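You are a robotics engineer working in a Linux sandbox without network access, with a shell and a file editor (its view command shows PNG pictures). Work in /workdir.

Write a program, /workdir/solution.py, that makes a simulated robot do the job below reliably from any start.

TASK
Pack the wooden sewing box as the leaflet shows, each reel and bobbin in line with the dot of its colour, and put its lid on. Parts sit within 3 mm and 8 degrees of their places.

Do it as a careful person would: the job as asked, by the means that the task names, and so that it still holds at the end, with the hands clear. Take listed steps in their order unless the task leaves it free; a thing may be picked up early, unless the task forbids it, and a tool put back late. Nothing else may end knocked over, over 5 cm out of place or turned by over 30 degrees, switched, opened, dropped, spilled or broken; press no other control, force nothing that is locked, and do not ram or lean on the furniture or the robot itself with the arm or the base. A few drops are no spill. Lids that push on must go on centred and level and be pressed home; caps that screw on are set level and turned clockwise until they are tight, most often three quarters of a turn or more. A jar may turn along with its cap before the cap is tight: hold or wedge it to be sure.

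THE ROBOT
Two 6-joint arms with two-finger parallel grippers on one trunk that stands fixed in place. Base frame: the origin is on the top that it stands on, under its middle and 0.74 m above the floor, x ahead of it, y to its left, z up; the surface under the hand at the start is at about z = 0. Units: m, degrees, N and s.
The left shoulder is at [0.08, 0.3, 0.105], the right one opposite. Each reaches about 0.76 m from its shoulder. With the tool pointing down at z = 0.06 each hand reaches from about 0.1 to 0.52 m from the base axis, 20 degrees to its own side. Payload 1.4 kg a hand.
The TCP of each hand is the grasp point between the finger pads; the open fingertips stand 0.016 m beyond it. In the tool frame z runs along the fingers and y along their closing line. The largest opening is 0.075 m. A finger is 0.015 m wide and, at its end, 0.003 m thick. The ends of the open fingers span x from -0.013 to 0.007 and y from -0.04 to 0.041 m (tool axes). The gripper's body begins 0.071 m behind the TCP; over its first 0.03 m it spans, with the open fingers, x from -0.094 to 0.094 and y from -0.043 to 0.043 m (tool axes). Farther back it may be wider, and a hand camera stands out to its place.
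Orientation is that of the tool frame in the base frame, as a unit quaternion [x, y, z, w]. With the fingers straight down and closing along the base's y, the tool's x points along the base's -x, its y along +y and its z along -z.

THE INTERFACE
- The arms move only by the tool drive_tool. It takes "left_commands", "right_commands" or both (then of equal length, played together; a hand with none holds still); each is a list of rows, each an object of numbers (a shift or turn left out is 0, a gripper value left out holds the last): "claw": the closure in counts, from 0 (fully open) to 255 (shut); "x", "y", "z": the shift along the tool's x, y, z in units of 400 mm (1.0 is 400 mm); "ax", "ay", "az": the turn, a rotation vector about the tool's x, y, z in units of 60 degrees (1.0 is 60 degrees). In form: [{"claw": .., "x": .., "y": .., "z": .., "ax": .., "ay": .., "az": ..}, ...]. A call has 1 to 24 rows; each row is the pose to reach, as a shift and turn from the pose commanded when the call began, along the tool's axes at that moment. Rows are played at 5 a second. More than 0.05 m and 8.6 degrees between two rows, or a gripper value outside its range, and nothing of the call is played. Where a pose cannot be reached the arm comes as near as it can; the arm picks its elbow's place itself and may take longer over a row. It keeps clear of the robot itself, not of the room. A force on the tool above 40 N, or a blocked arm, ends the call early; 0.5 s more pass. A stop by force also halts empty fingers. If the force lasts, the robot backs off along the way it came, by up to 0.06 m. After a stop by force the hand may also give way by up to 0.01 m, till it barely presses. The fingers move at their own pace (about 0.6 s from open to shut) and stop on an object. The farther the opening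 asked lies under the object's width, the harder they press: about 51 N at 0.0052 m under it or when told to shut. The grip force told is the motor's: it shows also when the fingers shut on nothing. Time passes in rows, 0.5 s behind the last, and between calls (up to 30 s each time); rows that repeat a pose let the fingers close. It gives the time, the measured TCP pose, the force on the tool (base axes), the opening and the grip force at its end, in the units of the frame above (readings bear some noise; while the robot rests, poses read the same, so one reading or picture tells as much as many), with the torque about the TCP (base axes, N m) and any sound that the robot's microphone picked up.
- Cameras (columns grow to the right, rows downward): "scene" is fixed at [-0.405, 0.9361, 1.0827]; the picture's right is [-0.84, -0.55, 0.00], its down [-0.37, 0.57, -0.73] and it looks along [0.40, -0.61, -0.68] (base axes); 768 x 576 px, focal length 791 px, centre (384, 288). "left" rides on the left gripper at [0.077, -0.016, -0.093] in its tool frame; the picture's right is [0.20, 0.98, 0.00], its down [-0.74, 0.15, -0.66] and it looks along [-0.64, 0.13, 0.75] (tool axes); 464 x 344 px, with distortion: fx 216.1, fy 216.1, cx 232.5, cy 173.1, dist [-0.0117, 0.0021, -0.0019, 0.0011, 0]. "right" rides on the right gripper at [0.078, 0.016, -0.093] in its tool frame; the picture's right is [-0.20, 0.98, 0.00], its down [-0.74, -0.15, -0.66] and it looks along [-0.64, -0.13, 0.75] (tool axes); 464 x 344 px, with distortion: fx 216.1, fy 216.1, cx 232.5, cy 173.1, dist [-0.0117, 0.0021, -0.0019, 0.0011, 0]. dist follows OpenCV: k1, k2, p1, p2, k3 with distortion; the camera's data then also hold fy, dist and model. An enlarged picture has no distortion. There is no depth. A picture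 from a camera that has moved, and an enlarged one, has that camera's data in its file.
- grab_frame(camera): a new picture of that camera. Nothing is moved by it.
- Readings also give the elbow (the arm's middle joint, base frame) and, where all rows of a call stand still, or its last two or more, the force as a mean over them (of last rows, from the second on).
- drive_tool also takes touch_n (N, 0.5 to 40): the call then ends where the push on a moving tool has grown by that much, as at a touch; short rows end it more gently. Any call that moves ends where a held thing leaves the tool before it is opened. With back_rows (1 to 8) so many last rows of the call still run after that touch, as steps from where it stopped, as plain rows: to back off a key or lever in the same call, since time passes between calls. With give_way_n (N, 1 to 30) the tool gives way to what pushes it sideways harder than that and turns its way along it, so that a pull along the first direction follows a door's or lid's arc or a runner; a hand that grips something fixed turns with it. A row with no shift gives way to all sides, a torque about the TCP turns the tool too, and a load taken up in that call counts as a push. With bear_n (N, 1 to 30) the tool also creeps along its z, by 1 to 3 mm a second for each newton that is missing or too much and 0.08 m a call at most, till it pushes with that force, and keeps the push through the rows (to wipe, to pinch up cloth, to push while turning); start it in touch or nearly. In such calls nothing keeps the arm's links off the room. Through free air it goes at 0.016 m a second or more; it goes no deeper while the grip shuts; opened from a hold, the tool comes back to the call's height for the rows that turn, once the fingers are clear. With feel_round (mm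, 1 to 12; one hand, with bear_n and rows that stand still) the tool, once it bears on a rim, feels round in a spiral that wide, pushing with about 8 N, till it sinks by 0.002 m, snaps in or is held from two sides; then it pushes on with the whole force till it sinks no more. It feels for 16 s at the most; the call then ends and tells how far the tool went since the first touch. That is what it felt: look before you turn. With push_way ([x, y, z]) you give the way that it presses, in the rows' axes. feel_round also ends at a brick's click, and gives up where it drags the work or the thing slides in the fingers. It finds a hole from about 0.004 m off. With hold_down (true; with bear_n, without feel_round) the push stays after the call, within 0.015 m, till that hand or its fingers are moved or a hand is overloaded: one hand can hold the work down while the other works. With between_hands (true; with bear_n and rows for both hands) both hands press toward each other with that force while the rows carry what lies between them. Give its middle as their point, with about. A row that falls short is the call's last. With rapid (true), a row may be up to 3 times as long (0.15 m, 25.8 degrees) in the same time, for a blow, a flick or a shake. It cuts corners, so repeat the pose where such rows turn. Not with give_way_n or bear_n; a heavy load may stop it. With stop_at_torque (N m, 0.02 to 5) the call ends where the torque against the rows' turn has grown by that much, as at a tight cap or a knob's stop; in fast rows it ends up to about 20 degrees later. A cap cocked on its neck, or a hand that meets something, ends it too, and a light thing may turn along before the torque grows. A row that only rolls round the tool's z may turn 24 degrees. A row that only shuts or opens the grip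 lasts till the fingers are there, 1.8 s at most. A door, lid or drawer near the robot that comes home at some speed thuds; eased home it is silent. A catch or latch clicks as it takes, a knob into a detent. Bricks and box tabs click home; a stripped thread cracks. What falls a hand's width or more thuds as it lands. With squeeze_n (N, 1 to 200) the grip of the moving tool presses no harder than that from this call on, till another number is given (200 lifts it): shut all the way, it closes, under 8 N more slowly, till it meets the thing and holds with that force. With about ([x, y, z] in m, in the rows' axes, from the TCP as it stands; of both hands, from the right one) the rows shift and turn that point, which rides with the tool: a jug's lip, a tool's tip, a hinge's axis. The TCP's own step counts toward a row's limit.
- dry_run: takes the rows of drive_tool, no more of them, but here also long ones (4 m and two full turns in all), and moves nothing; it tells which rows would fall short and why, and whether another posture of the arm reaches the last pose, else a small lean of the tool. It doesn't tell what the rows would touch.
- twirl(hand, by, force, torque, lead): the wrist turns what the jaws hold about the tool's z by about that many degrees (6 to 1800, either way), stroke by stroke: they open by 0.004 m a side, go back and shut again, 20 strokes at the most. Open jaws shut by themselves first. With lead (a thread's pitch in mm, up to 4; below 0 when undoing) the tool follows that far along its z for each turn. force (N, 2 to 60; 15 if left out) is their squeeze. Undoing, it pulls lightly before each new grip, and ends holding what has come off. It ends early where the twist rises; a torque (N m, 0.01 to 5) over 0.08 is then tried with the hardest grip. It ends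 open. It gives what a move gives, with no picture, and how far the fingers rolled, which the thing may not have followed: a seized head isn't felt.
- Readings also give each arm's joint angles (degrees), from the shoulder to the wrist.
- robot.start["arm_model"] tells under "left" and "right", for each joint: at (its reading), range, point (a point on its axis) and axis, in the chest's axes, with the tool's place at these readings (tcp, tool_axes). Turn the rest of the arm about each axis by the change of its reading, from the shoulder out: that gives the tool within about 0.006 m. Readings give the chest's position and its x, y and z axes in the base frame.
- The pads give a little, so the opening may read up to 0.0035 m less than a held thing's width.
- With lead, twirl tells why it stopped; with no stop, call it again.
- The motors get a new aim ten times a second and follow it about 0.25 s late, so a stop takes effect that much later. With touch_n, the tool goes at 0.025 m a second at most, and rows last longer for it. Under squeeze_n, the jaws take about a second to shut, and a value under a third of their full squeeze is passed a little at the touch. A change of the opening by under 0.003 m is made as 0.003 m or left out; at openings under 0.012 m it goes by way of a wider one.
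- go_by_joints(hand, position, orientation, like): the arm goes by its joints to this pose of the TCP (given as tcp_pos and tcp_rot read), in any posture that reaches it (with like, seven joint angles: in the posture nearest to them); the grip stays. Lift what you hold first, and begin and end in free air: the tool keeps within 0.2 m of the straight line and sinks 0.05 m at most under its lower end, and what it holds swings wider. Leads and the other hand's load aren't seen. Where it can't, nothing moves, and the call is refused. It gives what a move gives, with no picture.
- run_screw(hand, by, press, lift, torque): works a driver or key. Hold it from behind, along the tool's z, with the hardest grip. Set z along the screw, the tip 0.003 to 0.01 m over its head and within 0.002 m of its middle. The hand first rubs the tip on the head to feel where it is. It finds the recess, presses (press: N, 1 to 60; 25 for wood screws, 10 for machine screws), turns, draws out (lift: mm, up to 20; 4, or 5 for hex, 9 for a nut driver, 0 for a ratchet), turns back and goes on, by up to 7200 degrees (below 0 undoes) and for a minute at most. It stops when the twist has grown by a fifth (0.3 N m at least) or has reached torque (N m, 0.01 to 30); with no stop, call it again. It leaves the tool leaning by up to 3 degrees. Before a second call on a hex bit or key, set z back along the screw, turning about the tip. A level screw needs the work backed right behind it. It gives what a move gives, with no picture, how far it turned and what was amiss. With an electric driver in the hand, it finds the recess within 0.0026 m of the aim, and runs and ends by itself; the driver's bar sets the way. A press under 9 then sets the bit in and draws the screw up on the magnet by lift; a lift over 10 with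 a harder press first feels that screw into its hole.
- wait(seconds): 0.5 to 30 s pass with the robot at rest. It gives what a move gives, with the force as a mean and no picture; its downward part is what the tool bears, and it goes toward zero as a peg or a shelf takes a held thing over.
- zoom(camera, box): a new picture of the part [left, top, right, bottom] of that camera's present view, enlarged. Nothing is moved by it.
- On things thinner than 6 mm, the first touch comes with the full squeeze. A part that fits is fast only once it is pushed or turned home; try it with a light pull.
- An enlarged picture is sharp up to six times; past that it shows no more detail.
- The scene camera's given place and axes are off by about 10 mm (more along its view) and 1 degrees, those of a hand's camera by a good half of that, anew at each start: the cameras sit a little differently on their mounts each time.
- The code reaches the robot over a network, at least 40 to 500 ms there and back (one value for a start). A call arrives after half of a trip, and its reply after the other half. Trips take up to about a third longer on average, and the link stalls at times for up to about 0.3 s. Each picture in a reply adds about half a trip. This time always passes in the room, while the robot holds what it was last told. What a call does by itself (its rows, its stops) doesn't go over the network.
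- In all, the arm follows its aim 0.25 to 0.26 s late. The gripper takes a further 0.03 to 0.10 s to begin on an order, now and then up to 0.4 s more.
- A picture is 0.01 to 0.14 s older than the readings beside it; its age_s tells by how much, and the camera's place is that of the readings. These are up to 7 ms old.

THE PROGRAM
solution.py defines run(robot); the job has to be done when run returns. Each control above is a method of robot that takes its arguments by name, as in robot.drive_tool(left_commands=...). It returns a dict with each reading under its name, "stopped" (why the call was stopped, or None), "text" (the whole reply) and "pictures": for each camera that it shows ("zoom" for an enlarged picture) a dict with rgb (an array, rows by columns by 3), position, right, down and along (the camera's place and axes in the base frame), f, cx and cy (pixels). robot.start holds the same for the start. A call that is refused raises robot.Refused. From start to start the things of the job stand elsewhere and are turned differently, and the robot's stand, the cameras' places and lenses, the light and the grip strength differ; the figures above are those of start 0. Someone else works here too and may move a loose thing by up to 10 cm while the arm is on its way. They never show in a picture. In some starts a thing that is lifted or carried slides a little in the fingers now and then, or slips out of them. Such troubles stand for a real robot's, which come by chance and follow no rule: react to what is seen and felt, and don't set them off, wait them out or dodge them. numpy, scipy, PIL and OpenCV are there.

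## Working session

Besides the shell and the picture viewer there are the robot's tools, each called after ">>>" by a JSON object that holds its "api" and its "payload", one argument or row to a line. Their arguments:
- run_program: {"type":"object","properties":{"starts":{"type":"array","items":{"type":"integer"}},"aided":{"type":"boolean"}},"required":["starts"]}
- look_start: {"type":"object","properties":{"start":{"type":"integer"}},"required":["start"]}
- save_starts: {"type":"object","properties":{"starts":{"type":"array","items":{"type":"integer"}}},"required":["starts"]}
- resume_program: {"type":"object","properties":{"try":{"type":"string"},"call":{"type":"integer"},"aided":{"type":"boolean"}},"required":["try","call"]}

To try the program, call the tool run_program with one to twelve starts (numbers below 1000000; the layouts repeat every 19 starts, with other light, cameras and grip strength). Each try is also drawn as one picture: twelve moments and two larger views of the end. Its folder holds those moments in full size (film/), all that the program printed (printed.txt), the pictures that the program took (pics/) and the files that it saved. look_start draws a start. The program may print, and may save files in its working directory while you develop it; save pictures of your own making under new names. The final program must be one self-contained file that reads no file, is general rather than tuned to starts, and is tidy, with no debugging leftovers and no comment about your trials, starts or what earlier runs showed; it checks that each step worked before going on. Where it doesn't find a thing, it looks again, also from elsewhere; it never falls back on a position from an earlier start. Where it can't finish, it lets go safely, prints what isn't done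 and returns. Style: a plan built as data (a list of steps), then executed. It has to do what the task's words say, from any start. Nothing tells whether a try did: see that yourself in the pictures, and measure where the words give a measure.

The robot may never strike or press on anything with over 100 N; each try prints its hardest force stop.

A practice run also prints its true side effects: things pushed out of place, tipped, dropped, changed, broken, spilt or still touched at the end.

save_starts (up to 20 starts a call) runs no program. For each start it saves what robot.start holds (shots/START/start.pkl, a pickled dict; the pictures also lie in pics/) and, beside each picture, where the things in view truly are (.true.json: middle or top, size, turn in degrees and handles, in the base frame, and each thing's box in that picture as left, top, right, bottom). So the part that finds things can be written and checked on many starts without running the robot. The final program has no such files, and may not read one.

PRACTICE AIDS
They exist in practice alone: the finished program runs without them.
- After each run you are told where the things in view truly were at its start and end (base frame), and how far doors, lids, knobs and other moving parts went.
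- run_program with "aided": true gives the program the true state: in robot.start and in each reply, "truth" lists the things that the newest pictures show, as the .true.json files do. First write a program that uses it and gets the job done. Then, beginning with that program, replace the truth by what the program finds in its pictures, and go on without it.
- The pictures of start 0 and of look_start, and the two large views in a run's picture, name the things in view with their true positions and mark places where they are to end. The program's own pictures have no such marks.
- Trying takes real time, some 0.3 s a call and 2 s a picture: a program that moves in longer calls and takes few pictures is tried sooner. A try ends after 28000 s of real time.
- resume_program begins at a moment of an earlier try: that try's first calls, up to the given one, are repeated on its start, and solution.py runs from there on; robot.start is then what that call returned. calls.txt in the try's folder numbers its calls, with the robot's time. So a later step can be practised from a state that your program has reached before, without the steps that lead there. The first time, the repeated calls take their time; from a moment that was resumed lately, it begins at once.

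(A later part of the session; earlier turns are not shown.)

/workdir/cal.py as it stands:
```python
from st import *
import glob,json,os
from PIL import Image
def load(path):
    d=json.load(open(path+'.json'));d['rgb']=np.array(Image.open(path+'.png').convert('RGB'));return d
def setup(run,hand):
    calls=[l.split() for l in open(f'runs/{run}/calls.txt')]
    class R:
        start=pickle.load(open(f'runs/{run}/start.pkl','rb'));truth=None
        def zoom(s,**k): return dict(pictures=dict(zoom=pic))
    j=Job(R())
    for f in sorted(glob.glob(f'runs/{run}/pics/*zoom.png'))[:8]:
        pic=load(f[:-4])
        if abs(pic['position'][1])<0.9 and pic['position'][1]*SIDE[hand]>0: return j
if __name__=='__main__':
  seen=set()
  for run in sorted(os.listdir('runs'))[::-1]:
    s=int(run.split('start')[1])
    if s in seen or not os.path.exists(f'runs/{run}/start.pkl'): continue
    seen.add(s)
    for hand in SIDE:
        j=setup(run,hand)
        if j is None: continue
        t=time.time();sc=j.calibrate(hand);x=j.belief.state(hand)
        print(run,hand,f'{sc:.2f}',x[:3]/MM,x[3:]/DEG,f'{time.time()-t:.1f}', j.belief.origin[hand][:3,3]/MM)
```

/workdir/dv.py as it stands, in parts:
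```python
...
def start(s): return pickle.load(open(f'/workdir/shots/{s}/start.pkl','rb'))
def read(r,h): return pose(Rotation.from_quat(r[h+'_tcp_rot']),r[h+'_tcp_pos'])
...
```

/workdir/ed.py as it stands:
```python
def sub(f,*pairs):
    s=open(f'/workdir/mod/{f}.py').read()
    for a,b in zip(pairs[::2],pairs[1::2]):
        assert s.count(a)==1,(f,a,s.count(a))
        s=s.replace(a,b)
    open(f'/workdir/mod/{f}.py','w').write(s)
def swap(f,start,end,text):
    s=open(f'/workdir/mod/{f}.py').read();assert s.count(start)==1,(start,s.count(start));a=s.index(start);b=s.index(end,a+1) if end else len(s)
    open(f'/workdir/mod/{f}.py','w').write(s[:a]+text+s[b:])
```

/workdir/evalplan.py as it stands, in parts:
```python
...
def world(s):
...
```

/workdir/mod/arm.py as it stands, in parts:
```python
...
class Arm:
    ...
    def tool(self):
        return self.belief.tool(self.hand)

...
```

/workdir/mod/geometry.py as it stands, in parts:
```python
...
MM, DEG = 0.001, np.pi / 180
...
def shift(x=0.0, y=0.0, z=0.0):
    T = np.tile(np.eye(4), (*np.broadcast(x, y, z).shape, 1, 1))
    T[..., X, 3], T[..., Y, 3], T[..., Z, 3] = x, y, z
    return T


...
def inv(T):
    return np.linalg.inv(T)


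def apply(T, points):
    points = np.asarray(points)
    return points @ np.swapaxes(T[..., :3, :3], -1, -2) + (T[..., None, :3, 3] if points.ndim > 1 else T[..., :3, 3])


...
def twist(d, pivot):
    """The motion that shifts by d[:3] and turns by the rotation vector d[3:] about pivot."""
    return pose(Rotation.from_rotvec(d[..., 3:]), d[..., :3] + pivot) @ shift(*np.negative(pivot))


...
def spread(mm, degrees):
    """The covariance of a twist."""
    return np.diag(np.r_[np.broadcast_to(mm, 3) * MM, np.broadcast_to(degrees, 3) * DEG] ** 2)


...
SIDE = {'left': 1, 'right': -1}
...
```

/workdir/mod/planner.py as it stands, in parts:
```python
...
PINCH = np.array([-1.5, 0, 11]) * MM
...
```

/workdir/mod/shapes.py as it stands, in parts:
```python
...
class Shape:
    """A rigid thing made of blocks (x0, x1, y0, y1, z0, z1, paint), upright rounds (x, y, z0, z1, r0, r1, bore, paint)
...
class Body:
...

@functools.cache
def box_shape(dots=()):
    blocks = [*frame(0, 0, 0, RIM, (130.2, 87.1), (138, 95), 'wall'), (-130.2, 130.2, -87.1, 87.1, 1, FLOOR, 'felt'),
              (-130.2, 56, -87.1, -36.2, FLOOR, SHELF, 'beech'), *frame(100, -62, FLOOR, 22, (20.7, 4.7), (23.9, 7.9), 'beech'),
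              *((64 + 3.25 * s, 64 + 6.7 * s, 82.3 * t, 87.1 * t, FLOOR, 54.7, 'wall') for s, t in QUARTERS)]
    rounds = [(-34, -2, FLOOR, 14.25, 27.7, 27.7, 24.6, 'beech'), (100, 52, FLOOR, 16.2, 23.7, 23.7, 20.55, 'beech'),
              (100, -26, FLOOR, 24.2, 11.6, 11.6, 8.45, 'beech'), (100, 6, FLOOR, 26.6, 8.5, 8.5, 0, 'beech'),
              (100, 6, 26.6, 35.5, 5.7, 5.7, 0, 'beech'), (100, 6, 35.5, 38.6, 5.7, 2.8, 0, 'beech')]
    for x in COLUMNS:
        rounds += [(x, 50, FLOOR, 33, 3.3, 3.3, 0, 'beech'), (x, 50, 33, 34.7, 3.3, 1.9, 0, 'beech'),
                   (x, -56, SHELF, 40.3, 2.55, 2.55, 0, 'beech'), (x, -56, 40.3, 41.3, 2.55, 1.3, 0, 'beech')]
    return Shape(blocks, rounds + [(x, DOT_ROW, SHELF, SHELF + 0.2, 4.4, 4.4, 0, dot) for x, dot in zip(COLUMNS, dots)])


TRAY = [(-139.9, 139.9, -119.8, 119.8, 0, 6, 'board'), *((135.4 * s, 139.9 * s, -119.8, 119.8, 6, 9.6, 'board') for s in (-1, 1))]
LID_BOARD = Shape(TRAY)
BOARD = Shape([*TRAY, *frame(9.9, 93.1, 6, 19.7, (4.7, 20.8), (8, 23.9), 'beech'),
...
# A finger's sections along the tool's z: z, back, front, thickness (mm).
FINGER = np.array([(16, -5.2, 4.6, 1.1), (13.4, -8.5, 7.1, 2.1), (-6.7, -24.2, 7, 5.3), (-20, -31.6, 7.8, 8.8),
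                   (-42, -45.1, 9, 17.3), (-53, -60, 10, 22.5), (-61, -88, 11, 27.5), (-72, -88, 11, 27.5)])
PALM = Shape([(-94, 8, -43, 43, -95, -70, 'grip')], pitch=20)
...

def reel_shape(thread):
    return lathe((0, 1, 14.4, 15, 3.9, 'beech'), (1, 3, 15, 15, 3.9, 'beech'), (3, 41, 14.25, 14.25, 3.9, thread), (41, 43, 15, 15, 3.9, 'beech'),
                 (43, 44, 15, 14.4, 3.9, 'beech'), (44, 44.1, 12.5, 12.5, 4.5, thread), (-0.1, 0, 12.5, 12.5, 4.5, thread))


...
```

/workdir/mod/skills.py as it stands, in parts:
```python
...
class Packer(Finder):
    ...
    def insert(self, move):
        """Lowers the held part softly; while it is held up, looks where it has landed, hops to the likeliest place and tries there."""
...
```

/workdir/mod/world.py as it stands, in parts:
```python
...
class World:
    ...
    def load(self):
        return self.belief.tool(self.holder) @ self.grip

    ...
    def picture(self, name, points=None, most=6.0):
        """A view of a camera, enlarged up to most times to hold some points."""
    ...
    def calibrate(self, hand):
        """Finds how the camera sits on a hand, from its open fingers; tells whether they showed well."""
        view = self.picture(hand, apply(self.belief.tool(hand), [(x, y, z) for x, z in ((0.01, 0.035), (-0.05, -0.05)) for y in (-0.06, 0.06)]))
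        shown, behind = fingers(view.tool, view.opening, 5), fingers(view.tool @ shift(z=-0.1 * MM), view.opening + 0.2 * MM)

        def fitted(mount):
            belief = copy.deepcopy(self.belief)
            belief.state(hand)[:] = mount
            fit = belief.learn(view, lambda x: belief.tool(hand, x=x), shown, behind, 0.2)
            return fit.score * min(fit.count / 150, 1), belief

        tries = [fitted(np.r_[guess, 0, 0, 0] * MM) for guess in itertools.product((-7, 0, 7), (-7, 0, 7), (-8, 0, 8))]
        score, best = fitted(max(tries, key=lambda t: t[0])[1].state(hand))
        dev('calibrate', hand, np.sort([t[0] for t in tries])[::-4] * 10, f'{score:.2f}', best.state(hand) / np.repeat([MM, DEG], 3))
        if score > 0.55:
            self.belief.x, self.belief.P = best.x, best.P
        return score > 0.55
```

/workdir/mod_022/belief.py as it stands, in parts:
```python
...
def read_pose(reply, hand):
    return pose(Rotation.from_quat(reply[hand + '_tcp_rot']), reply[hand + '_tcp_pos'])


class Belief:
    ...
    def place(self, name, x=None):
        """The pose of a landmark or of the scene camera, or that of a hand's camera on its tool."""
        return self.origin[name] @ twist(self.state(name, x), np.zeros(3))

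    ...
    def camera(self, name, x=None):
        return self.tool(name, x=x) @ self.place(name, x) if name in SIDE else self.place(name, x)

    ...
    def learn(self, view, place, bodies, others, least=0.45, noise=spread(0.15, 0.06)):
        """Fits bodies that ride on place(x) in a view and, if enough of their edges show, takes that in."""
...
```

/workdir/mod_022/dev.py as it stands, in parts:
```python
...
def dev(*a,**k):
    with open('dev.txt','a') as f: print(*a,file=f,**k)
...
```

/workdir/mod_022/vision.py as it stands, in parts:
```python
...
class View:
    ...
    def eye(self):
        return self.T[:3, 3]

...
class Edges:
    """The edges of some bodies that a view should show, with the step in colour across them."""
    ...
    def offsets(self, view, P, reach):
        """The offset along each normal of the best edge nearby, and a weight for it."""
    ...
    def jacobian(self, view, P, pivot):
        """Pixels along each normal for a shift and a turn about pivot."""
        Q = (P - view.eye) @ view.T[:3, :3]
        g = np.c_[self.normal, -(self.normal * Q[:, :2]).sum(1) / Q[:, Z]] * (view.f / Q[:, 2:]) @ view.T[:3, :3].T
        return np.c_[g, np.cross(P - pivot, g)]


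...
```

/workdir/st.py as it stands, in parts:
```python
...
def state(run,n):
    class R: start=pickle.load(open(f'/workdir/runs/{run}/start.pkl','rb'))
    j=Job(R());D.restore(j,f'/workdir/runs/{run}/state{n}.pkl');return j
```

View /workdir/v/a.png

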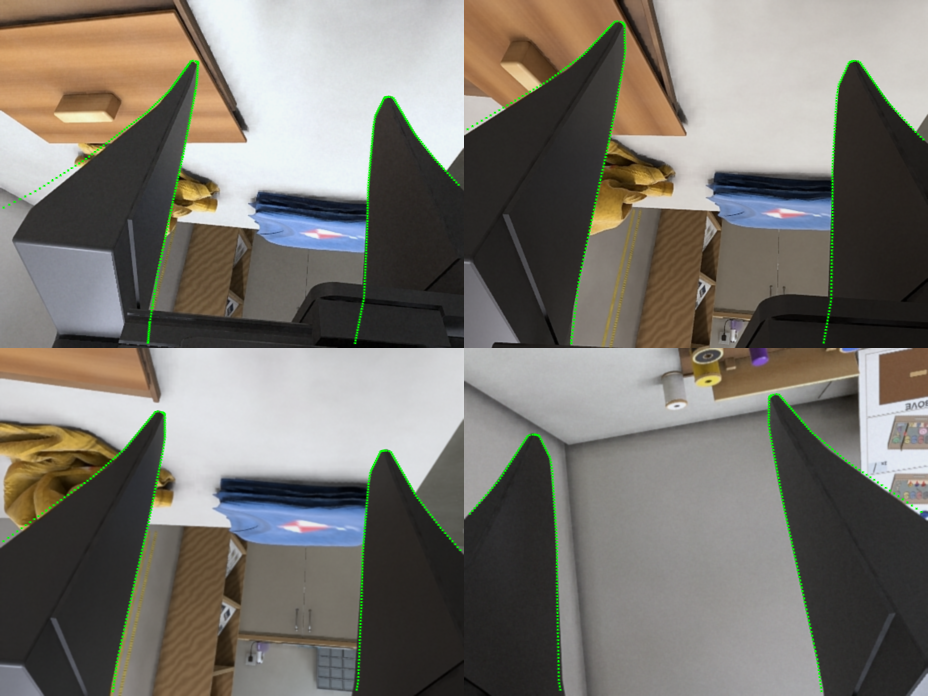

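```bash
cd /workdir; sed -n 14,80p mod/shapes.py; sed -n 125,139p mod/shapes.py; sed -n 215,310p mod/vision.py
```

```text
class Shape:
    """A rigid thing made of blocks (x0, x1, y0, y1, z0, z1, paint), upright rounds (x, y, z0, z1, r0, r1, bore, paint)
    and wedges (four corners, the four corners that they are joined to, paint), all in mm."""

    def __init__(self, blocks=(), rounds=(), wedges=(), pitch=2.0):
        self.blocks = np.sort(np.array([b[:6] for b in blocks], float).reshape(-1, 3, 2)) * MM
        self.rounds = np.array([r[:7] for r in rounds], float).reshape(-1, 7) * MM
        self.paints = np.array([PAINTS.index(s[-1]) for s in (*blocks, *rounds, *wedges)])
        self.hulls, planes, lines, circles, flanks = [], [], [], [], []
        for b in self.blocks:
            corners = np.array(list(itertools.product(*b)))
            self.hulls.append(corners)
            lines += [(corners[i], corners[i | bit]) for i in range(8) for bit in (1, 2, 4) if not i & bit]
        for x, y, z0, z1, r0, r1, bore in self.rounds:
            a = np.arange(16) * np.pi / 8
            self.hulls.append(np.vstack([np.c_[x + r * np.cos(a), y + r * np.sin(a), z + 0 * a] for z, r in ((z0, r0), (z1, r1))]))
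            circles += [(x, y, round(z, 3 if z1 - z0 < 0.3 * MM else 6), r) for z, r in ((z0, r0), (z1, r1), (z0, bore), (z1, bore)) if r > 0]
            n = round((z1 - z0) / MM / pitch * 1.5)
            flanks += [(x, y, z0 + t * (z1 - z0), r0 + t * (r1 - r0), (r1 - r0) / (z1 - z0)) for t in (np.arange(n) + 0.5) / max(n, 1)]
        for a, b, _ in wedges:
            a, b = np.array(a) * MM, np.array(b) * MM
            self.hulls.append(np.vstack([a, b]))
            planes.append(np.resize(ConvexHull(self.hulls[-1]).equations, (12, 4)))
            lines += [*zip(a, b), *zip(a, np.roll(a, 1, 0))]
        points, ways = [], []
        for p, q in lines:
            n = int(np.clip(length(q - p) / MM / pitch + 0.4, 1, 60))
            points.append(p + (q - p) * (np.arange(n)[:, None] + 0.5) / n)
            ways.append(np.tile(unit(q - p), (n, 1)))
        for x, y, z, r in sorted(set(circles)):
            a = np.linspace(0, 2 * np.pi, max(10, round(2 * np.pi * r / MM / pitch)), endpoint=False)
            points.append(np.c_[x + r * np.cos(a), y + r * np.sin(a), z + 0 * a])
            ways.append(np.c_[-np.sin(a), np.cos(a), 0 * a])
        self.points, self.ways, self.flanks = np.vstack(points), np.vstack(ways), np.array(flanks).reshape(-1, 5)
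        self.wedges, self.middles = np.array(planes), np.array([hull.mean(0) for hull in self.hulls])
        self.reaches = np.array([length(hull - hull.mean(0)).max() for hull in self.hulls])
        self.lo, self.hi = self.points.min(0), self.points.max(0)
        self.centre = (self.lo + self.hi) / 2
        self.radius = length(np.vstack(self.hulls) - self.centre).max()
        self.corners = np.array(list(itertools.product(*zip(self.lo, self.hi))))

    def edges(self, eye):
        """Points on the creases and on the outline as seen from eye, and the edges' directions there."""
        x, y, z, r, slope = self.flanks.T
        half = np.arccos(np.clip((r + slope * (eye[Z] - z)) / (np.hypot(eye[X] - x, eye[Y] - y) + 1e-9), -1, 1))
        points, ways = [self.points], [self.ways]
        for a in np.arctan2(eye[Y] - y, eye[X] - x) + np.array([half, -half]):
            points.append(np.c_[x + r * np.cos(a), y + r * np.sin(a), z])
            ways.append(unit(np.c_[slope * np.cos(a), slope * np.sin(a), np.ones(len(a))]))
        return np.vstack(points), np.vstack(ways)

    def hit(self, eye, rays):
        """Wherever rays meet the shape, the farthest first: which ray, how far, the normal and the paint."""
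        o = eye - self.middles
        piece, ray = np.nonzero((o @ rays.T) ** 2 > (dot(o, o) - self.reaches ** 2)[:, None])
        rays, first, found = np.where(np.abs(rays) < 1e-9, 1e-9, rays), 0, [(ray[:0], np.zeros(0), np.zeros((0, 3)), ray[:0])]
        for pieces, faces in ((self.blocks, block_faces), (self.rounds, round_faces), (self.wedges, wedge_faces)):
            some = slice(*np.searchsorted(piece, (first, first + len(pieces))))
            if some.stop > some.start:
                for t, met, normal, inner in faces(pieces[piece[some] - first], eye, rays[ray[some]]):
                    k = np.flatnonzero(met & (t > 0))
                    found.append((ray[some][k], t[k], normal(k), np.where(inner, PAINTS.index('bore'), self.paints[piece[some][k]])))
            first += len(pieces)
        ray, t, normal, paint = map(np.concatenate, zip(*found))
        order = np.argsort(-t)
        return ray[order], t[order], normal[order], paint[order]

def cast(eye, rays, bodies):
    """What each ray meets first: the distance, which body, its paint and the colour that it should show."""
    n = len(rays)
    depth, who, paint, light = np.full(n, 9.0), np.full(n, -1), np.full(n, PAINTS.index('foot')), np.ones(n)
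    o, radii = eye - np.array([body.centre for body in bodies]), np.array([body.shape.radius for body in bodies])
    within = (o @ rays.T) ** 2 > (dot(o, o) - radii ** 2)[:, None]
    for i in np.flatnonzero(within.any(1)):
        j, T = np.flatnonzero(within[i]), bodies[i].T
        ray, t, normal, coat = bodies[i].shape.hit((eye - T[:3, 3]) @ T[:3, :3], rays[j] @ T[:3, :3])
        near = t < depth[j[ray]]
        j = j[ray[near]]
        depth[j], who[j], paint[j], light[j] = t[near], i, coat[near], 0.5 + 0.5 * np.maximum(normal[near] @ T[Z, :3], -0.3)
    return depth, who, paint, RGB[paint] * light[:, None]


class Patch:
    """Points on a body, with the paints that they should show, and points round it that should not show its colour.
    seen is the share of the body that nothing hides."""

    def __init__(self, view, body, others, colour):
        n, reach = 27, 1.3 * body.shape.radius * view.pixels_per_metre(body.centre)
        uv = view.project(body.centre) + np.dstack(np.meshgrid(*[np.linspace(-reach, reach, n)] * 2)).reshape(-1, 2)
        rays, far = view.rays(uv), length(body.centre - view.eye)
        depth, who, paint, _ = cast(view.eye, rays, [body])
        behind, _, backdrop, _ = cast(view.eye, rays, others)
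        on, shown = who == 0, view.shows(uv, 1)
        near = cv2.dilate(on.reshape(n, n).astype(np.uint8), cv2.getStructuringElement(cv2.MORPH_ELLIPSE, (5, 5))).ravel() > 0
        inside = on & shown & (depth < behind + 4 * MM)
        alike = np.isin(backdrop, [PAINTS.index(p) for p in (colour, *ALIKE.get(colour, ()))])
        around = near & ~on & shown & (behind > far - body.shape.radius) & ~alike
        self.view, self.body, self.seen = view, body, inside.sum() / max(on.sum(), 1)
        points, telling = view.eye + rays * np.where(on, depth, far)[:, None], np.where(alike & (paint == PAINTS.index(colour)), 0.03, 1.0)
        groups = [(PAINTS[p], inside & (paint == p)) for p in np.unique(paint[inside]) if PAINTS[p] in LOOKS]
        weights = np.array([np.sqrt(telling[group].sum()) * (1.6 if name == 'bore' else 1) for name, group in groups])
        self.groups = [(name, points[group], w / max(weights.sum(), 6)) for (name, group), w in zip(groups, weights)]
        if around.any():
            self.groups.append((colour, points[around], -0.8 * around.sum() / (near & ~on).sum()))

    def score(self, twists, stage=None):
        M, total = twist(twists, self.body.centre), np.zeros(len(twists))
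        for paint, P, weight in self.groups:
            total += weight * sample(self.view.likeness(paint), self.view.project(apply(M, P[::1 + len(P) // 60]))).mean(1)
        return total

    def search(self, cov, stages=4):
        d = best_twist(self.score, cov, [cov * 0.16 * 0.38 ** k for k in range(stages - 1)], 60 * stages, 25 * stages)
        return twist(d, self.body.centre) @ self.body.T, self.score(d[None])[0]


class Sighting:
    """Where a view shows a body near a guessed pose: by its edges and, if they are in doubt, by its colours first."""

    def __init__(self, view, body, others, colour, cov):
        self.quality, T = -1.0, body.T
        for attempt in range(3):
            start = Body(body.shape, Patch(view, body, others, colour).search(cov)[0] if attempt == 1 else T)
            fit = Fit(view, [start], others, start.centre, cov * (1, 0.5, 0.25)[attempt])
            found = Body(body.shape, fit.motion @ start.T)
            patch = Patch(view, found, others, colour)
            match = patch.score(np.zeros((1, 6)))[0]
            quality = (match + fit.score) / 2 * min(1, 0.4 + 1.2 * patch.seen)
            if attempt == 0 or fit.score + 0.3 * match > self.score + 0.3 * self.match + 0.02:
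                self.T = T = found.T
                self.cov, self.score, self.match, self.seen, self.quality = fit.cov, fit.score, match, patch.seen, quality
            if self.score > 0.8:
                break


def blobs(view, colour, radius, height, area, known, wooden, most):
    """Places where a patch of a colour, about so wide and so high, is not explained by the known bodies.
    Off the wooden bodies, white only tells by its shadows and its bore."""
    image = view.likeness(colour).copy()
    if colour == 'white':
        fine, value = max(0.8, 0.8 * MM * view.pixels_per_metre(np.r_[np.mean(area, 1), 0])), np.log(view.hsv[2] + 0.1)
        detail = np.abs(cv2.GaussianBlur(value, (0, 0), fine) - cv2.GaussianBlur(value, (0, 0), 2.5 * fine))
        image = np.where(view.covered(wooden, -2), image, np.clip(detail / 0.04 - 0.2, 0, 1) * ~view.covered([*wooden, *known], 3 * fine))
    image[view.covered(known, 1)] = 0
    step = 1.5 * MM
    image, shown, points = view.rectified(image, area, height, step)
    image = cv2.GaussianBlur(image * shown, (0, 0), 0.6 * radius / step) - cv2.GaussianBlur(image * shown, (0, 0), 1.6 * radius / step)
    peaks = (image > 0.08) & shown & (image >= cv2.dilate(image, np.ones((int(1.5 * radius / step) * 2 + 1,) * 2)))
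    return points[peaks][np.argsort(-image[peaks])[:most]]


def rectangles(view, half, height, area, most):
    """The likeliest poses of a wooden rectangle with these half sides that lies level at this height."""
    step = 2.5 * MM
    blur = max(0.5, 0.4 * step * view.pixels_per_metre(np.r_[np.mean(area, 1), 0]))
    image, shown, points = view.rectified(cv2.GaussianBlur(np.dstack([view.rgb, view.likeness('lid')]), (0, 0), blur), area, height, step)
    wood = cv2.dilate(image[..., 3], np.ones((3, 3))) * cv2.erode(shown.astype(np.uint8), np.ones((3, 3)))
    gradient = np.stack([cv2.Sobel(np.log(image[..., :3] + 20), -1, *order) / 8 for order in ((0, 1), (1, 0))], -1)
    gradient = np.take_along_axis(gradient, length(gradient).argmax(2)[..., None, None], 2)[:, :, 0]
    gradient = (gradient * (wood / (length(gradient) + 0.04))[..., None]).astype(np.float32)
    n, middle, found = int(np.hypot(*shown.shape)), np.array(shown.shape) / 2, []
    a, b = np.round(np.array(half) / step).astype(int)
    for yaw in np.arange(0, 180, 2.5) * DEG:
        R = turn(Z, yaw)[:2, :2]
        back = np.c_[R, middle - R @ (n / 2, n / 2)]
        along, across = np.moveaxis(np.abs(cv2.warpAffine(gradient, back[::-1][:, [1, 0, 2]], (n, n), flags=cv2.WARP_INVERSE_MAP | cv2.INTER_LINEAR)
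                                           @ R.astype(np.float32)), 2, 0)
        ends, sides = cv2.blur(np.maximum(along - 2 * across, 0), (2 * b + 1, 2)), cv2.blur(np.maximum(across - 2 * along, 0), (2, 2 * a + 1))
        total = sum(np.roll(np.sqrt(np.abs(line) + 0.02), k * s, axis) for line, k, axis in ((ends, a, 0), (sides, b, 1)) for s in (-1, 1))
        for _ in range(3):
            i, j = np.unravel_index(total.argmax(), total.shape)
            found.append((total[i, j], points[0, 0, :2] + back @ (i - 0.5, j - 0.5, 1) * step, yaw))
            total[max(i - 6, 0):i + 7, max(j - 6, 0):j + 7] = 0
    kept = []
    for _, place, yaw in sorted(found, key=lambda f: -f[0]):
        if all(length(place - p) > 0.015 or abs(np.sin(yaw - w)) > 0.12 for p, w in kept):
            kept.append((place, yaw))
    return [shift(*place) @ turn(Z, yaw) for place, yaw in kept[:most]]
```

```bash
cd /workdir; export OMP_NUM_THREADS=1; cat > e1.py <<'E'
from ed import *
swap('shapes','@functools.cache\ndef finger_shape','def reel_shape','''@functools.cache
def finger_shape(side):
    """A finger; its edges are only true to life away from its root."""
    rings = [[(back, 0, z), (front, 0, z), (front, side * thick, z), (back + 0.3 * thick, 0.7 * side * thick, z)]
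             for z, back, front, thick in FINGER]
    shape = Shape(wedges=[(a, b, 'grip') for a, b in zip(rings, rings[1:])], pitch=1.0)
    true = shape.points[:, Z] > -41 * MM
    shape.points, shape.ways = shape.points[true], shape.ways[true]
    return shape


def fingers(tool, opening):
    return [Body(finger_shape(side), tool @ shift(y=side * opening / 2)) for side in (-1, 1)]


''')
sub('world',"""        shown, behind = fingers(view.tool, view.opening, 5), fingers(view.tool @ shift(z=-0.1 * MM), view.opening + 0.2 * MM)
""","",
"shown, behind, 0.2)\n            return fit.score * min(fit.count / 150, 1), belief","fingers(view.tool, view.opening), [], 0.2)\n            return fit.score, belief")
E
python e1.py; grep -n "def finger_shape" -B2 -A16 mod/shapes.py | tail -8; cat > t2.py <<'E'
from cal import *
seen=set()
for run in sorted(os.listdir('runs'))[::-1]:
  s=int(run.split('start')[1])
  if s in seen or not os.path.exists(f'runs/{run}/start.pkl') or run.startswith('023'): continue
  seen.add(s)
  for hand in SIDE:
    self=j=setup(run,hand)
    if j is None: continue
    view = self.picture(hand, apply(self.belief.tool(hand), [(x, y, z) for x, z in ((0.01, 0.035), (-0.05, -0.05)) for y in (-0.06, 0.06)]))
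    def fitted(mount):
        belief = copy.deepcopy(self.belief)
        belief.state(hand)[:] = mount
        fit = belief.learn(view, lambda x: belief.tool(hand, x=x), fingers(view.tool,view.opening), [], 0.2)
        return fit.score , belief,fit.count
    tries = [fitted(np.r_[guess, 0, 0, 0] * MM) for guess in itertools.product((-7, 0, 7), (-7, 0, 7), (-8, 0, 8))]
    print(run,hand,f'{tries[13][0]:.2f}',(np.sort([t[0] for t in tries])[::-4]*100).astype(int),end=' ')
    top=sorted(tries,key=lambda t:-t[0])[:6]
    s,b,n=top[0];P=np.array([apply(inv(b.place(hand)),PINCH)/MM for _,b,_ in top])
    print(n,b.state(hand)/np.repeat([MM,DEG],3),P[0],np.ptp(P,axis=0),np.ptp([t[1].state(hand)[3:]/DEG for t in top],axis=0))
E
python t2.py
```

```text
209-
210-def fingers(tool, opening):
211-    return [Body(finger_shape(side), tool @ shift(y=side * opening / 2)) for side in (-1, 1)]
212-
213-
214-def reel_shape(thread):
215-    return lathe((0, 1, 14.4, 15, 3.9, 'beech'), (1, 3, 15, 15, 3.9, 'beech'), (3, 41, 14.25, 14.25, 3.9, thread), (41, 43, 15, 15, 3.9, 'beech'),
216-                 (43, 44, 15, 14.4, 3.9, 'beech'), (44, 44.1, 12.5, 12.5, 4.5, thread), (-0.1, 0, 12.5, 12.5, 4.5, thread))
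025_start9 left 0.86 [90 88 88 85 85 84 78] 276 [ 0.6 -2.2 -2.  -0.6  0.5 -1.4] [ -1.2  -8.1 131.5] [0.2 0.6 0.2] [0.8 0.5 0.5]
025_start9 right 0.85 [88 87 86 85 85 85 84] 271 [-0.9 -1.9  5.8 -0.7  0.5  0.9] [  0.2  -7.4 125.7] [0.2 0.3 0.2] [0.3 0.3 0.1]
025_start8 left 0.78 [81 80 80 78 78 47 43] 275 [ -4.2  -3.7 -12.3  -1.1  -0.6  -1. ] [  6.1  -7.9 141.7] [0.2 0.3 0.2] [0.1 0.1 0. ]
025_start8 right 0.88 [90 89 88 88 88 87 86] 276 [-0.3  4.3 -3.1  0.1  0.4  1. ] [ -0.2 -11.8 134.4] [0.2 0.3 0.1] [0.2 0.3 0.1]
025_start6 left 0.84 [87 84 84 83 83 82 75] 269 [ 2.1 -7.2  5.8 -0.9 -0.4 -0.5] [ -1.3  -3.9 123.8] [0.1 0.2 0.2] [0.4 0.3 0.1]
025_start6 right 0.84 [86 85 83 82 80 78 76] 273 [ 2.8 -5.2 -1.8 -2.2  0.2  0.8] [ -2.8  -7.5 133.1] [0.2 0.6 0.4] [0.2 0.2 0.1]
025_start5 left 0.86 [86 86 84 84 80 79 78] 273 [-0.1 -8.  -2.4 -1.2 -0.3 -1. ] [  0.6  -4.1 131.8] [0.2 0.4 0.2] [0.1 0.1 0.1]
025_start5 right 0.91 [91 91 91 91 90 90 82] 279 [-3.  -0.   0.4 -0.6 -0.4  0.4] [  4.1  -9.2 130.8] [0.1 0.2 0.2] [0.2 0.2 0.1]
025_start4 left 0.87 [87 86 85 85 85 50 36] 260 [ 6.2 -1.7 13.  -0.8 -0.8  0.2] [ -4.4  -9.  116.7] [0.1 0.1 0.2] [0.3 0.3 0.1]
025_start4 right 0.90 [90 89 89 89 89 86 80] 276 [-0.5  2.5  0.1 -0.6 -0.1  0.6] [  0.7 -11.5 131.6] [0.2 0.2 0.2] [0.1 0.3 0.1]
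025_start2 left 0.84 [85 83 83 83 50 47 32] 261 [ 1.5  7.3 11.2 -0.4 -0.4  0.7] [ -0.7 -13.9 118.6] [0.4 0.4 0.3] [1.  0.3 0.4]
025_start17 left 0.80 [80 80 79 78 76 74 73] 271 [-3.2 -4.9 -3.3 -0.7  0.1 -0.4] [  3.1  -5.8 133. ] [0.2 0.6 0.4] [0.9 0.3 0.4]
025_start17 right 0.83 [85 83 82 82 82 77 35] 263 [-0.5 -1.9 11.5 -1.4  0.5  1.1] [ -0.6  -8.8 119.9] [0.6 0.8 0.6] [1.2 1.  0.3]
025_start1 left 0.83 [83 82 81 79 78 77 76] 270 [-1.3  1.1 -0.7 -1.4 -0.4 -0.3] [  2.4 -13.8 130.1] [0.2 0.5 0.2] [0.1 0.4 0.1]
025_start1 right 0.86 [86 86 86 85 85 82 77] 270 [ 1.4  1.1 -1.8 -1.   0.9  0.8] [ -3.2 -10.9 133. ] [0.3 0.4 0.3] [0.2 0.3 0.1]
024_start12 left 0.75 [81 80 76 75 74 74 74] 263 [-2.5 -2.7  6.5 -1.6 -0.3 -1. ] [  3.3  -9.9 123.1] [0.6 0.8 0.4] [0.3 1.3 0.2]
024_start12 right 0.84 [85 84 82 81 80 79 77] 264 [ 4.6  2.5  2.3 -1.3  0.7  0.9] [ -6.3 -12.8 129.1] [0.5 0.6 0.6] [0.3 0.4 0.2]
022_start7 left 0.89 [94 89 89 89 89 89 88] 276 [ 9.  -2.7  3.4 -0.2 -0.8 -0.5] [ -7.3  -6.9 126.2] [0.2 0.2 0.3] [0.2 0.2 0.1]
022_start7 right 0.89 [89 88 86 86 85 81 77] 269 [ 1.4 -3.2  3.7 -1.3  0.3  0.7] [ -2.   -7.3 127.8] [0.1 0.3 0.3] [0.2 0.2 0.1]
022_start3 left 0.80 [84 81 80 79 79 79 75] 263 [ 0.6 -1.4  7.7 -1.6 -1.  -0.2] [  1.6 -11.2 121.6] [0.3 0.6 0.4] [1.1 0.5 0.4]
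022_start3 right 0.90 [90 89 89 89 88 88 87] 280 [-2.3 -5.4 -2.2 -0.   0.   0.5] [  2.6  -2.5 133.6] [0.1 0.2 0.2] [0.1 0.1 0.1]
022_start0 left 0.75 [87 79 78 75 75 73 44] 260 [-7.8 -8.7 -2.8 -1.9 -0.5 -0.9] [  9.2  -4.8 132.4] [0.5 1.  0.5] [0.2 0.8 0.3]
022_start0 right 0.85 [86 84 84 84 84 66 32] 258 [ 0.2 -3.  14.  -1.4  0.5  0.1] [ -1.   -7.3 117.3] [0.5 0.6 0.5] [1.3 0.2 0.6]
```

```bash
cd /workdir; export OMP_NUM_THREADS=1; cat > t2.py <<'E'
from cal import *
import shapes
data=[];seen=set()
for run in sorted(os.listdir('runs'))[::-1]:
  s=int(run.split('start')[1])
  if s in seen or not os.path.exists(f'runs/{run}/start.pkl') or run.startswith('023'): continue
  seen.add(s)
  for hand in SIDE:
    self=j=setup(run,hand)
    if j is None: continue
    data.append((j,hand,self.picture(hand, apply(self.belief.tool(hand), [(x, y, z) for x, z in ((0.01, 0.035), (-0.05, -0.05)) for y in (-0.06, 0.06)]))))
F=shapes.FINGER;F0=F.copy()
for it in range(4):
  shapes.finger_shape.cache_clear()
  A=np.zeros((15,15));g=np.zeros(15);X=[];S=[]
  for j,hand,view in data:
    b=copy.deepcopy(j.belief);fit=b.learn(view,lambda x:b.tool(hand,x=x),fingers(view.tool,view.opening),[],0.2,spread(0.01,0.01));x=b.state(hand).copy();X.append(x);S.append(fit.score)
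    view.T=b.camera(hand);e=Edges(view,fingers(view.tool,view.opening),[]);miss,w=e.offsets(view,e.P,2)
    w=w/(1+(miss/0.7)**2)**2/1.5**2
    Q=apply(inv(view.tool),e.P);z=Q[:,2]/MM;sg=np.sign(Q[:,1]);y=np.abs(Q[:,1])/MM-view.opening/2/MM
    J=e.jacobian(view,e.P,view.eye);gt=J[:,:3]@view.tool[:3,:3]
    Jm=-np.c_[J[:,:3]@view.T[:3,:3],J[:,3:]@view.T[:3,:3]]
    W=np.array([np.interp(-z,-F[:5,0],np.eye(5)[k]) for k in range(5)]).T
    back,front,thick=(W@F[:5,i] for i in (1,2,3));u=(Q[:,0]/MM-back)/(front-back);v=y/thick
    Js=np.c_[W*((1-u)*gt[:,0])[:,None],W*(u*gt[:,0])[:,None],W*(v*sg*gt[:,1])[:,None]]*MM
    P=inv(spread((5,5,8),0.6));H=Jm.T@(Jm*w[:,None])+P;C=Jm.T@(Js*w[:,None]);r=Jm.T@(w*miss)-P@x
    A+=Js.T@(Js*w[:,None])-C.T@np.linalg.solve(H,C);g+=Js.T@(w*miss)-C.T@np.linalg.solve(H,r)
  X=np.array(X)/np.repeat([MM,DEG],3);sd=np.array([SIDE[h] for _,h,_ in data])
  print(it,'score',np.mean(S).round(3),'L',X[sd>0].mean(0),'R',X[sd<0].mean(0),'sd',X.std(0))
  pr=np.eye(15)/np.r_[[0.7]*5,[0.25]*5,[0.7]*5]**2;cur=(F-F0)[:5,1:].T.ravel()
  d=np.linalg.solve(A+pr,g-pr@cur);F[:5,1:]+=d.reshape(3,5).T
print(F[:5].round(1))
E
python t2.py
```

```text
0 score 0.841 L [ 0.1 -2.   1.9 -0.6 -0.4 -0.5] R [ 0.2 -0.2  2.6 -0.6  0.3  0.6] sd [3.2 3.4 6.4 0.6 0.5 0.7]
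1 score 0.894 L [ 0.  -1.2  1.9 -0.2 -0.4 -0.5] R [ 0.3  1.   2.5 -0.1  0.3  0.6] sd [3.4 3.5 6.3 0.4 0.5 0.7]
2 score 0.919 L [-0.  -0.9  1.8 -0.1 -0.3 -0.5] R [0.3 1.3 2.4 0.  0.3 0.6] sd [3.3 3.6 6.3 0.4 0.5 0.7]
3 score 0.924 L [-0.2 -0.7  1.8 -0.1 -0.3 -0.5] R [0.4 1.4 2.4 0.  0.2 0.6] sd [3.2 3.6 6.2 0.4 0.4 0.7]
[[ 16.   -4.8   4.7   1.1]
 [ 13.4  -8.1   7.    1.9]
 [ -6.7 -23.9   6.8   5.4]
 [-20.  -32.3   8.2   7.8]
 [-42.  -47.    9.1  16.1]]
```

```bash
cd /workdir; export OMP_NUM_THREADS=1; cat > e1.py <<'E'
from ed import *
sub('shapes',"""[(16, -5.2, 4.6, 1.1), (13.4, -8.5, 7.1, 2.1), (-6.7, -24.2, 7, 5.3), (-20, -31.6, 7.8, 8.8),
                   (-42, -45.1, 9, 17.3),""","""[(16, -4.8, 4.7, 1.1), (13.4, -8.1, 7, 1.9), (-6.7, -23.9, 6.8, 5.4), (-20, -32.3, 8.2, 7.8),
                   (-42, -47, 9.1, 16.1),""")
s=open('mod/world.py').read()
i=s.index('\n        def fitted(mount):')
s=s[:i]+'''
        def fitted(guess):
            belief = copy.deepcopy(self.belief)
            belief.state(hand)[:3] = guess
            fit = belief.learn(view, lambda x: belief.tool(hand, x=x), fingers(view.tool, view.opening), [], noise=spread(0.2, 0.15))
            return fit.score * min(fit.count / 200, 1), belief

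        score, best = max(map(fitted, np.vstack([np.zeros(3), np.eye(3), -np.eye(3)]) * (7, 7, 11) * MM), key=lambda tried: tried[0])
        dev('calibrate', hand, f'{score:.2f}', best.state(hand) / np.repeat([MM, DEG], 3))
        if score > 0.6:
            self.belief.x, self.belief.P = best.x, best.P
        return score > 0.6
'''
open('mod/world.py','w').write(s)
E
python e1.py; rm -f dev.txt; python cal.py >/dev/null; cat dev.txt | cut -c11- | paste - - ; sed -n '/^red reel\|^blue reel/,$p' runs/025_start1/dev.txt | cut -c1-170 | head -40
```

```text
left 0.94 [ 0.8  0.8 -2.1  0.8  0.4 -1. ]	right 0.95 [-0.5  0.6  5.5  0.4  0.3  0.7]
left 0.94 [ -5.2  -0.2 -12.4   0.4  -0.1  -0.8]	right 0.94 [-0.9  6.2 -3.5  0.8  0.5  0.9]
left 0.92 [ 1.6 -5.4  5.3 -0.3 -0.2 -0.8]	right 0.96 [ 3.7 -1.2 -2.3 -0.6 -0.3  0.6]
left 0.95 [-0.7 -5.1 -2.7  0.1  0.  -0.8]	right 0.95 [-2.4  1.6  0.1  0.  -0.6  0.5]
left 0.92 [ 4.9 -0.3 12.9 -0.3 -0.3 -0.1]	right 0.95 [-0.2  4.2 -0.2 -0.  -0.2  0.7]
left 0.95 [ 0.5  8.4 10.9 -0.1 -0.   0.5]	left 0.91 [-2.  -3.3 -3.4 -0.1 -0.4 -0.4]
right 0.93 [-0.2  0.6 11.  -0.3  0.3  1. ]	left 0.89 [-1.8  4.4 -1.1 -0.1 -0.2 -0.1]
right 0.94 [ 2.8  4.3 -2.   0.4  0.3  0.6]	left 0.92 [-2.  -0.3  6.2 -0.4 -0.4 -0.9]
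right 0.90 [ 4.5  5.3  1.9 -0.2  0.8  0.7]	left 0.38 [0. 7. 0. 0. 0. 0.]
right 0.14 [-0. -7. -0.  0.  0.  0.]	left 0.90 [ 7.2 -0.6  3.4  0.7 -0.1 -0.6]
right 0.95 [ 1.6 -0.2  3.4 -0.1  0.2  0.6]	left 0.93 [-7.8 -5.1 -3.4 -0.4 -0.5 -0.6]
right 0.93 [ 0.9 -0.  13.7 -0.1  0.2  0.1]	
blue reel 45 73 191
    0.88/0.76 0.88/0.76 seen 1.00 study [-0.3 -0.1  0. ] tilt 0.4 TRUE [ 26.  -37.6  -0.5] t0
  take left cost 0.7 room 19.8 above 0.5
  down [0.6 0.4 0.7] [ 0.   0.1 -0.3  0.2  0.1 -0. ]
  grip 28.8 30.0 [0.1 0.5 0.1]
    0.83/0.74 0.83/0.75 seen 1.00 load [-1.   0.2 -0.8] [ 0.  -0.6 -0. ] TRUE [ 25.9 -37.4  -1.9] t0
  put cost 0.3 room 8.8 True [322.9 146.2   8.6]
  LAG [ 0.1  3.   1.8 -1.2 -0.   0.2] [-3.5  2.4 13.8]
TROUBLE the left arm did not get there 60
  landmark box 0.07
  REFOUND [-34.2  33.6   0. ]
  landmark board 0.88
blue reel 69 146 329
  put cost 0.3 room 8.8 True [290.1 180.1   8.6]
    box 0.87    0.82/0.77 0.82/0.77 seen 1.00 load [ 0.2 -0.1 -1. ] [ 0.6  2.2 -0.2] TRUE [-0.5  0.6 -1. ] t4
    box 0.88    0.89/0.77 0.89/0.77 seen 1.00 load [ 0.1 -0.1 -0.9] [ 0.5  2.2 -0.2] TRUE [-0.3  0.5 -0.7] t2
  hover [0. 0. 0.] [ 0.5 -4.   0.2] 0.3
  hover [0. 0. 0.] [ 0.6 -3.5  0.4] 0.2
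  hover [0. 0. 0.] [ 1.  -2.9  0.1] 0.1
  in 21.1 lag 4.7 [ 1.2 -2.5  0.1] 25.8 [-1.9  2.4 18.2]
    box 0.89    0.88/0.76 0.88/0.76 seen 1.00 load [ 0.1 -0.1 -0.9] [ 0.5  2.2 -0.2] TRUE [ 0.4  0.3 -0.6] t0
  BLOCKED [ 0.3 -2.9  0.3] rest 0.1 felt [ 1.2 -2.5  0.1] 0.3
  hover [0. 0. 0.] [ 0.7 -1.3 -0.6] -15.1
  hover [0. 0. 0.] [ 0.8 -1.4 -0.5] -14.8
  hover [0. 0. 0.] [ 1.2 -1.5 -0.6] -13.8
  in 7.3 lag -7.4 [ 1.5 -0.7 -0.3] -0.2 [-1.5 -0.2  5.6]
  in -2.0 lag 1.5 [ 1.5 -0.5 -0.1] -0.6 [-1.8  1.1 14.4]
TROUBLE the left hand does not come free 94
TROUBLE the left hand does not come free 96
TROUBLE the left hand does not come free 98
TROUBLE the left hand does not come free 100
TROUBLE the left hand does not come free 102
TROUBLE the left hand does not come free 104
TROUBLE the left hand does not come free 106
TROUBLE the left hand does not come free 108
TROUBLE the left hand does not come free 110
TROUBLE the left hand does not come free 112
TROUBLE the left hand does not come free 114
TROUBLE the left hand does not come free 116
TROUBLE the left hand does not come free 118
```

View /workdir/runs/025_start1/film.png

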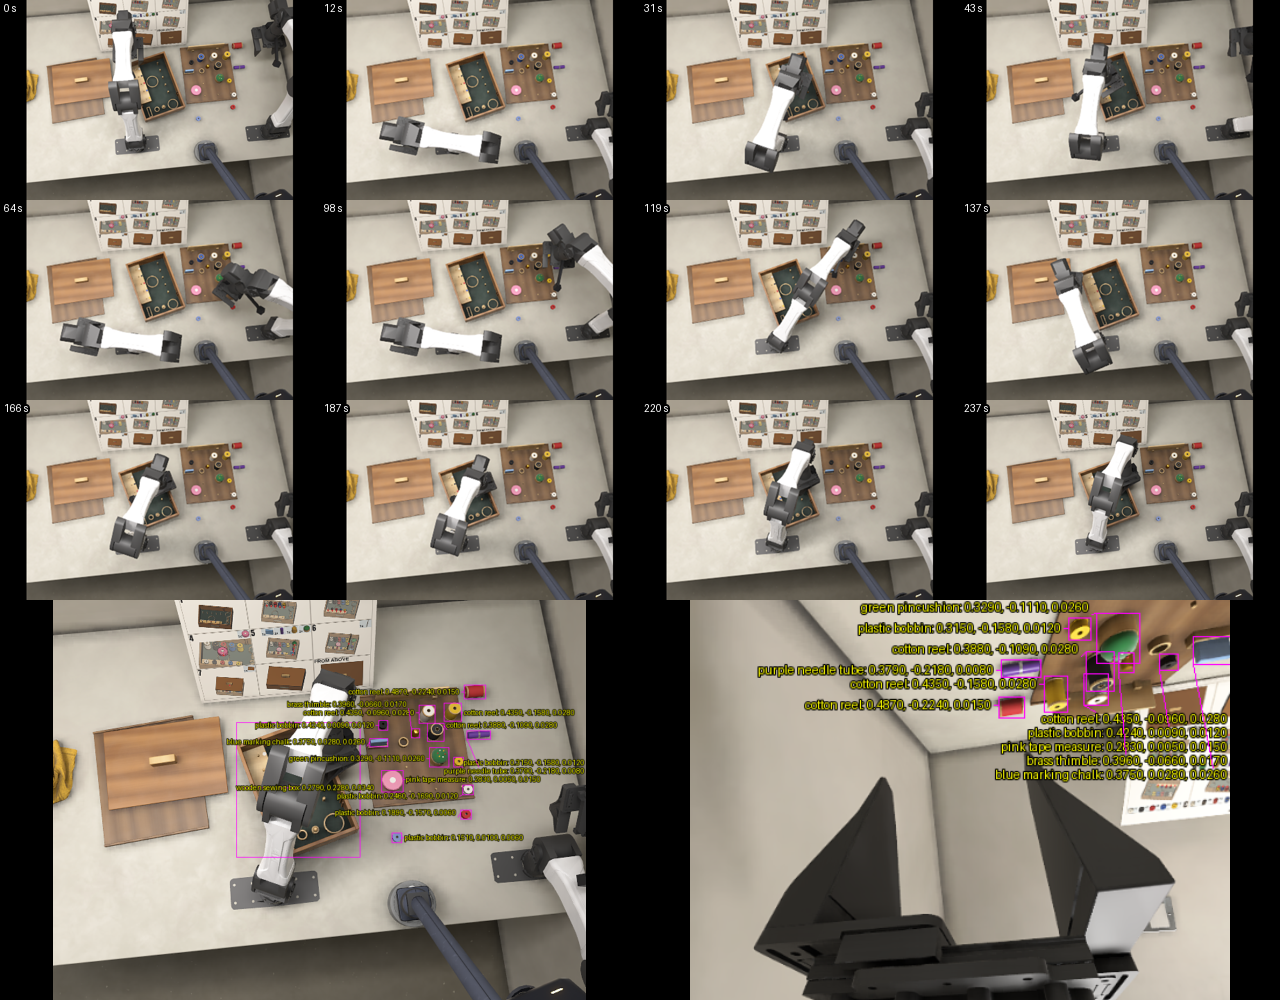

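```bash
cd /workdir; cat runs/*/dev.txt | grep -a "TEXT\|LAG" | sed 's/[0-9.]\+/N/g' | cut -c1-260 | sort | uniq -c | sort -rn | head -20; grep -l go_by_joints runs/*/calls.txt | head; grep -rn "fell short\|short" runs/*/printed.txt | cut -c1-400 | head -8
```

```text
      3   LAG [ N  N  N  N -N -N] [N N N]
      2   LAG [-N  N -N  N  N -N] [N N N]
      2   LAG [-N  N -N  N  N -N] [ N -N  N]
      1   LAG [-N -N -N -N  N -N] [-N -N  N]
      1   LAG [-N -N -N  N -N  -N] [ N -N -N]
      1   LAG [-N -N -N  N  N -N] [ N -N  N]
      1   LAG [-N -N  N -N -N -N] [ N -N  N]
      1   LAG [-N -N  N -N  N -N] [-N -N  N]
      1   LAG [-N -N  N -N  N -N] [-N  N -N]
      1   LAG [-N -N  N -N  N -N] [ N -N -N]
      1   LAG [-N -N  N -N  N -N] [ N -N  N]
      1   LAG [-N -N  N -N  N -N] [ N  -N  N]
      1   LAG [-N -N  N -N  N  N] [-N -N -N ]
      1   LAG [-N -N  N -N  N  N ] [-N  N -N]
      1   LAG [-N -N  N -N   N -N] [-N -N -N]
      1   LAG [-N -N  N -N   N -N] [-N -N  N]
      1   LAG [-N -N  N -N   N -N ] [N N N]
      1   LAG [-N -N  N  N -N -N] [-N  -N -N ]
      1   LAG [-N -N  N  N  N -N] [-N  N  -N]
      1   LAG [-N -N  N   N -N -N] [ N -N  N]
runs/004_start5/calls.txt
runs/005_start5/calls.txt
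runs/006_start0/calls.txt
runs/006_start1/calls.txt
runs/006_start13/calls.txt
runs/006_start2/calls.txt
runs/006_start4/calls.txt
runs/006_start7/calls.txt
runs/007_start1/calls.txt
runs/007_start14/calls.txt
runs/003_start5/printed.txt:12:left hand out of reach, approached as far as the arm can: row 1 (row 1: joint 4 at its end (1 is at the shoulder); short by 0.009 m and 0.0 degrees)
runs/003_start5/printed.txt:21:right hand out of reach, approached as far as the arm can: row 1 (row 1: joint 4 at its end (1 is at the shoulder); short by 0.019 m and 0.0 degrees)
```

```bash
cd /workdir; export OMP_NUM_THREADS=1; grep -a -c LAG runs/*/dev.txt | grep -v ":0"; sed -n 10,24p runs/003_start5/printed.txt | cut -c1-330; python - <<'E'
import pickle,glob,collections,re
c=collections.Counter()
for f in glob.glob('/workdir/runs/*/log.pkl'):
    fl=open(f,'rb')
    while True:
        try: n,a,o=pickle.load(fl)
        except Exception: break
        t=o['text'];t=' | '.join(l for l in t.split('\n') if not re.match(r'(left|right)_|time|chest',l))
        c[re.sub(r'[0-9.]+','N',t)[:300]]+=1
for k,v in c.most_common(25): print(v,k)
E
```

```text
runs/020_start0/dev.txt:14
runs/020_start12/dev.txt:24
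runs/020_start3/dev.txt:46
runs/020_start7/dev.txt:8
runs/021_start12/dev.txt:6
runs/025_start1/dev.txt:1
left_joint angles: [0.4, 26.3, 0.0, 66.4, 87.3, 89.6, 0.3]
left_elbow: [0.1969, 0.299, 0.342]
left hand out of reach, approached as far as the arm can: row 1 (row 1: joint 4 at its end (1 is at the shoulder); short by 0.009 m and 0.0 degrees)
right_tcp_pos: [0.3967, -0.2973, 0.1438]
right_tcp_rot: [0.002, 1.0, 0.002, -0.015]
right_contact_force: [2.5, -0.3, 0.6]
right_torque: [0.01, 0.05, 0.01]
right_opening: 0.0751
right_gripper_force: 0.1
right_joint angles: [0.3, 26.8, 0.0, 67.4, 87.5, 89.8, 0.5]
right_elbow: [0.1989, -0.2991, 0.341]
right hand out of reach, approached as far as the arm can: row 1 (row 1: joint 4 at its end (1 is at the shoulder); short by 0.019 m and 0.0 degrees)
left joints allow a turn about the tool's z of: [120.0, -120.0]
right joints allow a turn about the tool's z of: [120.0, -120.0]
chest position: [0.0001, 0.0001, 0.1051]
4395 left joints allow a turn about the tool's z of: [N, -N]
2123 right joints allow a turn about the tool's z of: [N, -N]
67 right joints allow a turn about the tool's z of: [N, N]
13 
11 left joints allow a turn about the tool's z of: [N, N]
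1 left joints allow a turn about the tool's z of: [N, -N] | stopped in row N (left hand): the held thing left the tool; the commanded pose is now the measured one
1 right hand out of reach, approached as far as the arm can: row N (row N: the arm would meet the robot's body; short by N m and N degrees) | right joints allow a turn about the tool's z of: [N, -N]
```

```bash
cd /workdir; export OMP_NUM_THREADS=1; python - <<'E'
import pickle,glob,collections,re,sys
sys.path.insert(0,'mod')
from belief import *
np.set_printoptions(precision=1,suppress=True)
for f in glob.glob('/workdir/runs/*/log.pkl'):
    fl=open(f,'rb');L=[]
    while True:
        try: L.append(pickle.load(fl))
        except Exception: break
    for i,(n,a,o) in enumerate(L):
        if 'out of reach' in o['text']:
            print(f,n,[l for l in o['text'].split('\n') if 'reach' in l]);h='right'
            T=read_pose(L[0][2],h) if 0 else None
            prev=[x for x in L[:i] if h+'_commands' in x[1]][-1]
            T=read_pose(prev[2],h)
            for n,a,o in [x for x in L[i:] if h+'_commands' in x[1]][:6]:
                r=a[h+'_commands'][-1];T=T@twist(np.r_[np.array([r[k] for k in 'xyz'])*0.4,np.array([r[k] for k in('ax','ay','az')])*60*DEG],np.zeros(3))
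                print(n,len(a[h+'_commands']),'cmd-meas',(T-read_pose(o,h))[:3,3]/MM,o[h+'_contact_force'])
E
```

```text
Traceback (most recent call last):
  File "<stdin>", line 10, in <module>
ValueError: too many values to unpack (expected 3)
```

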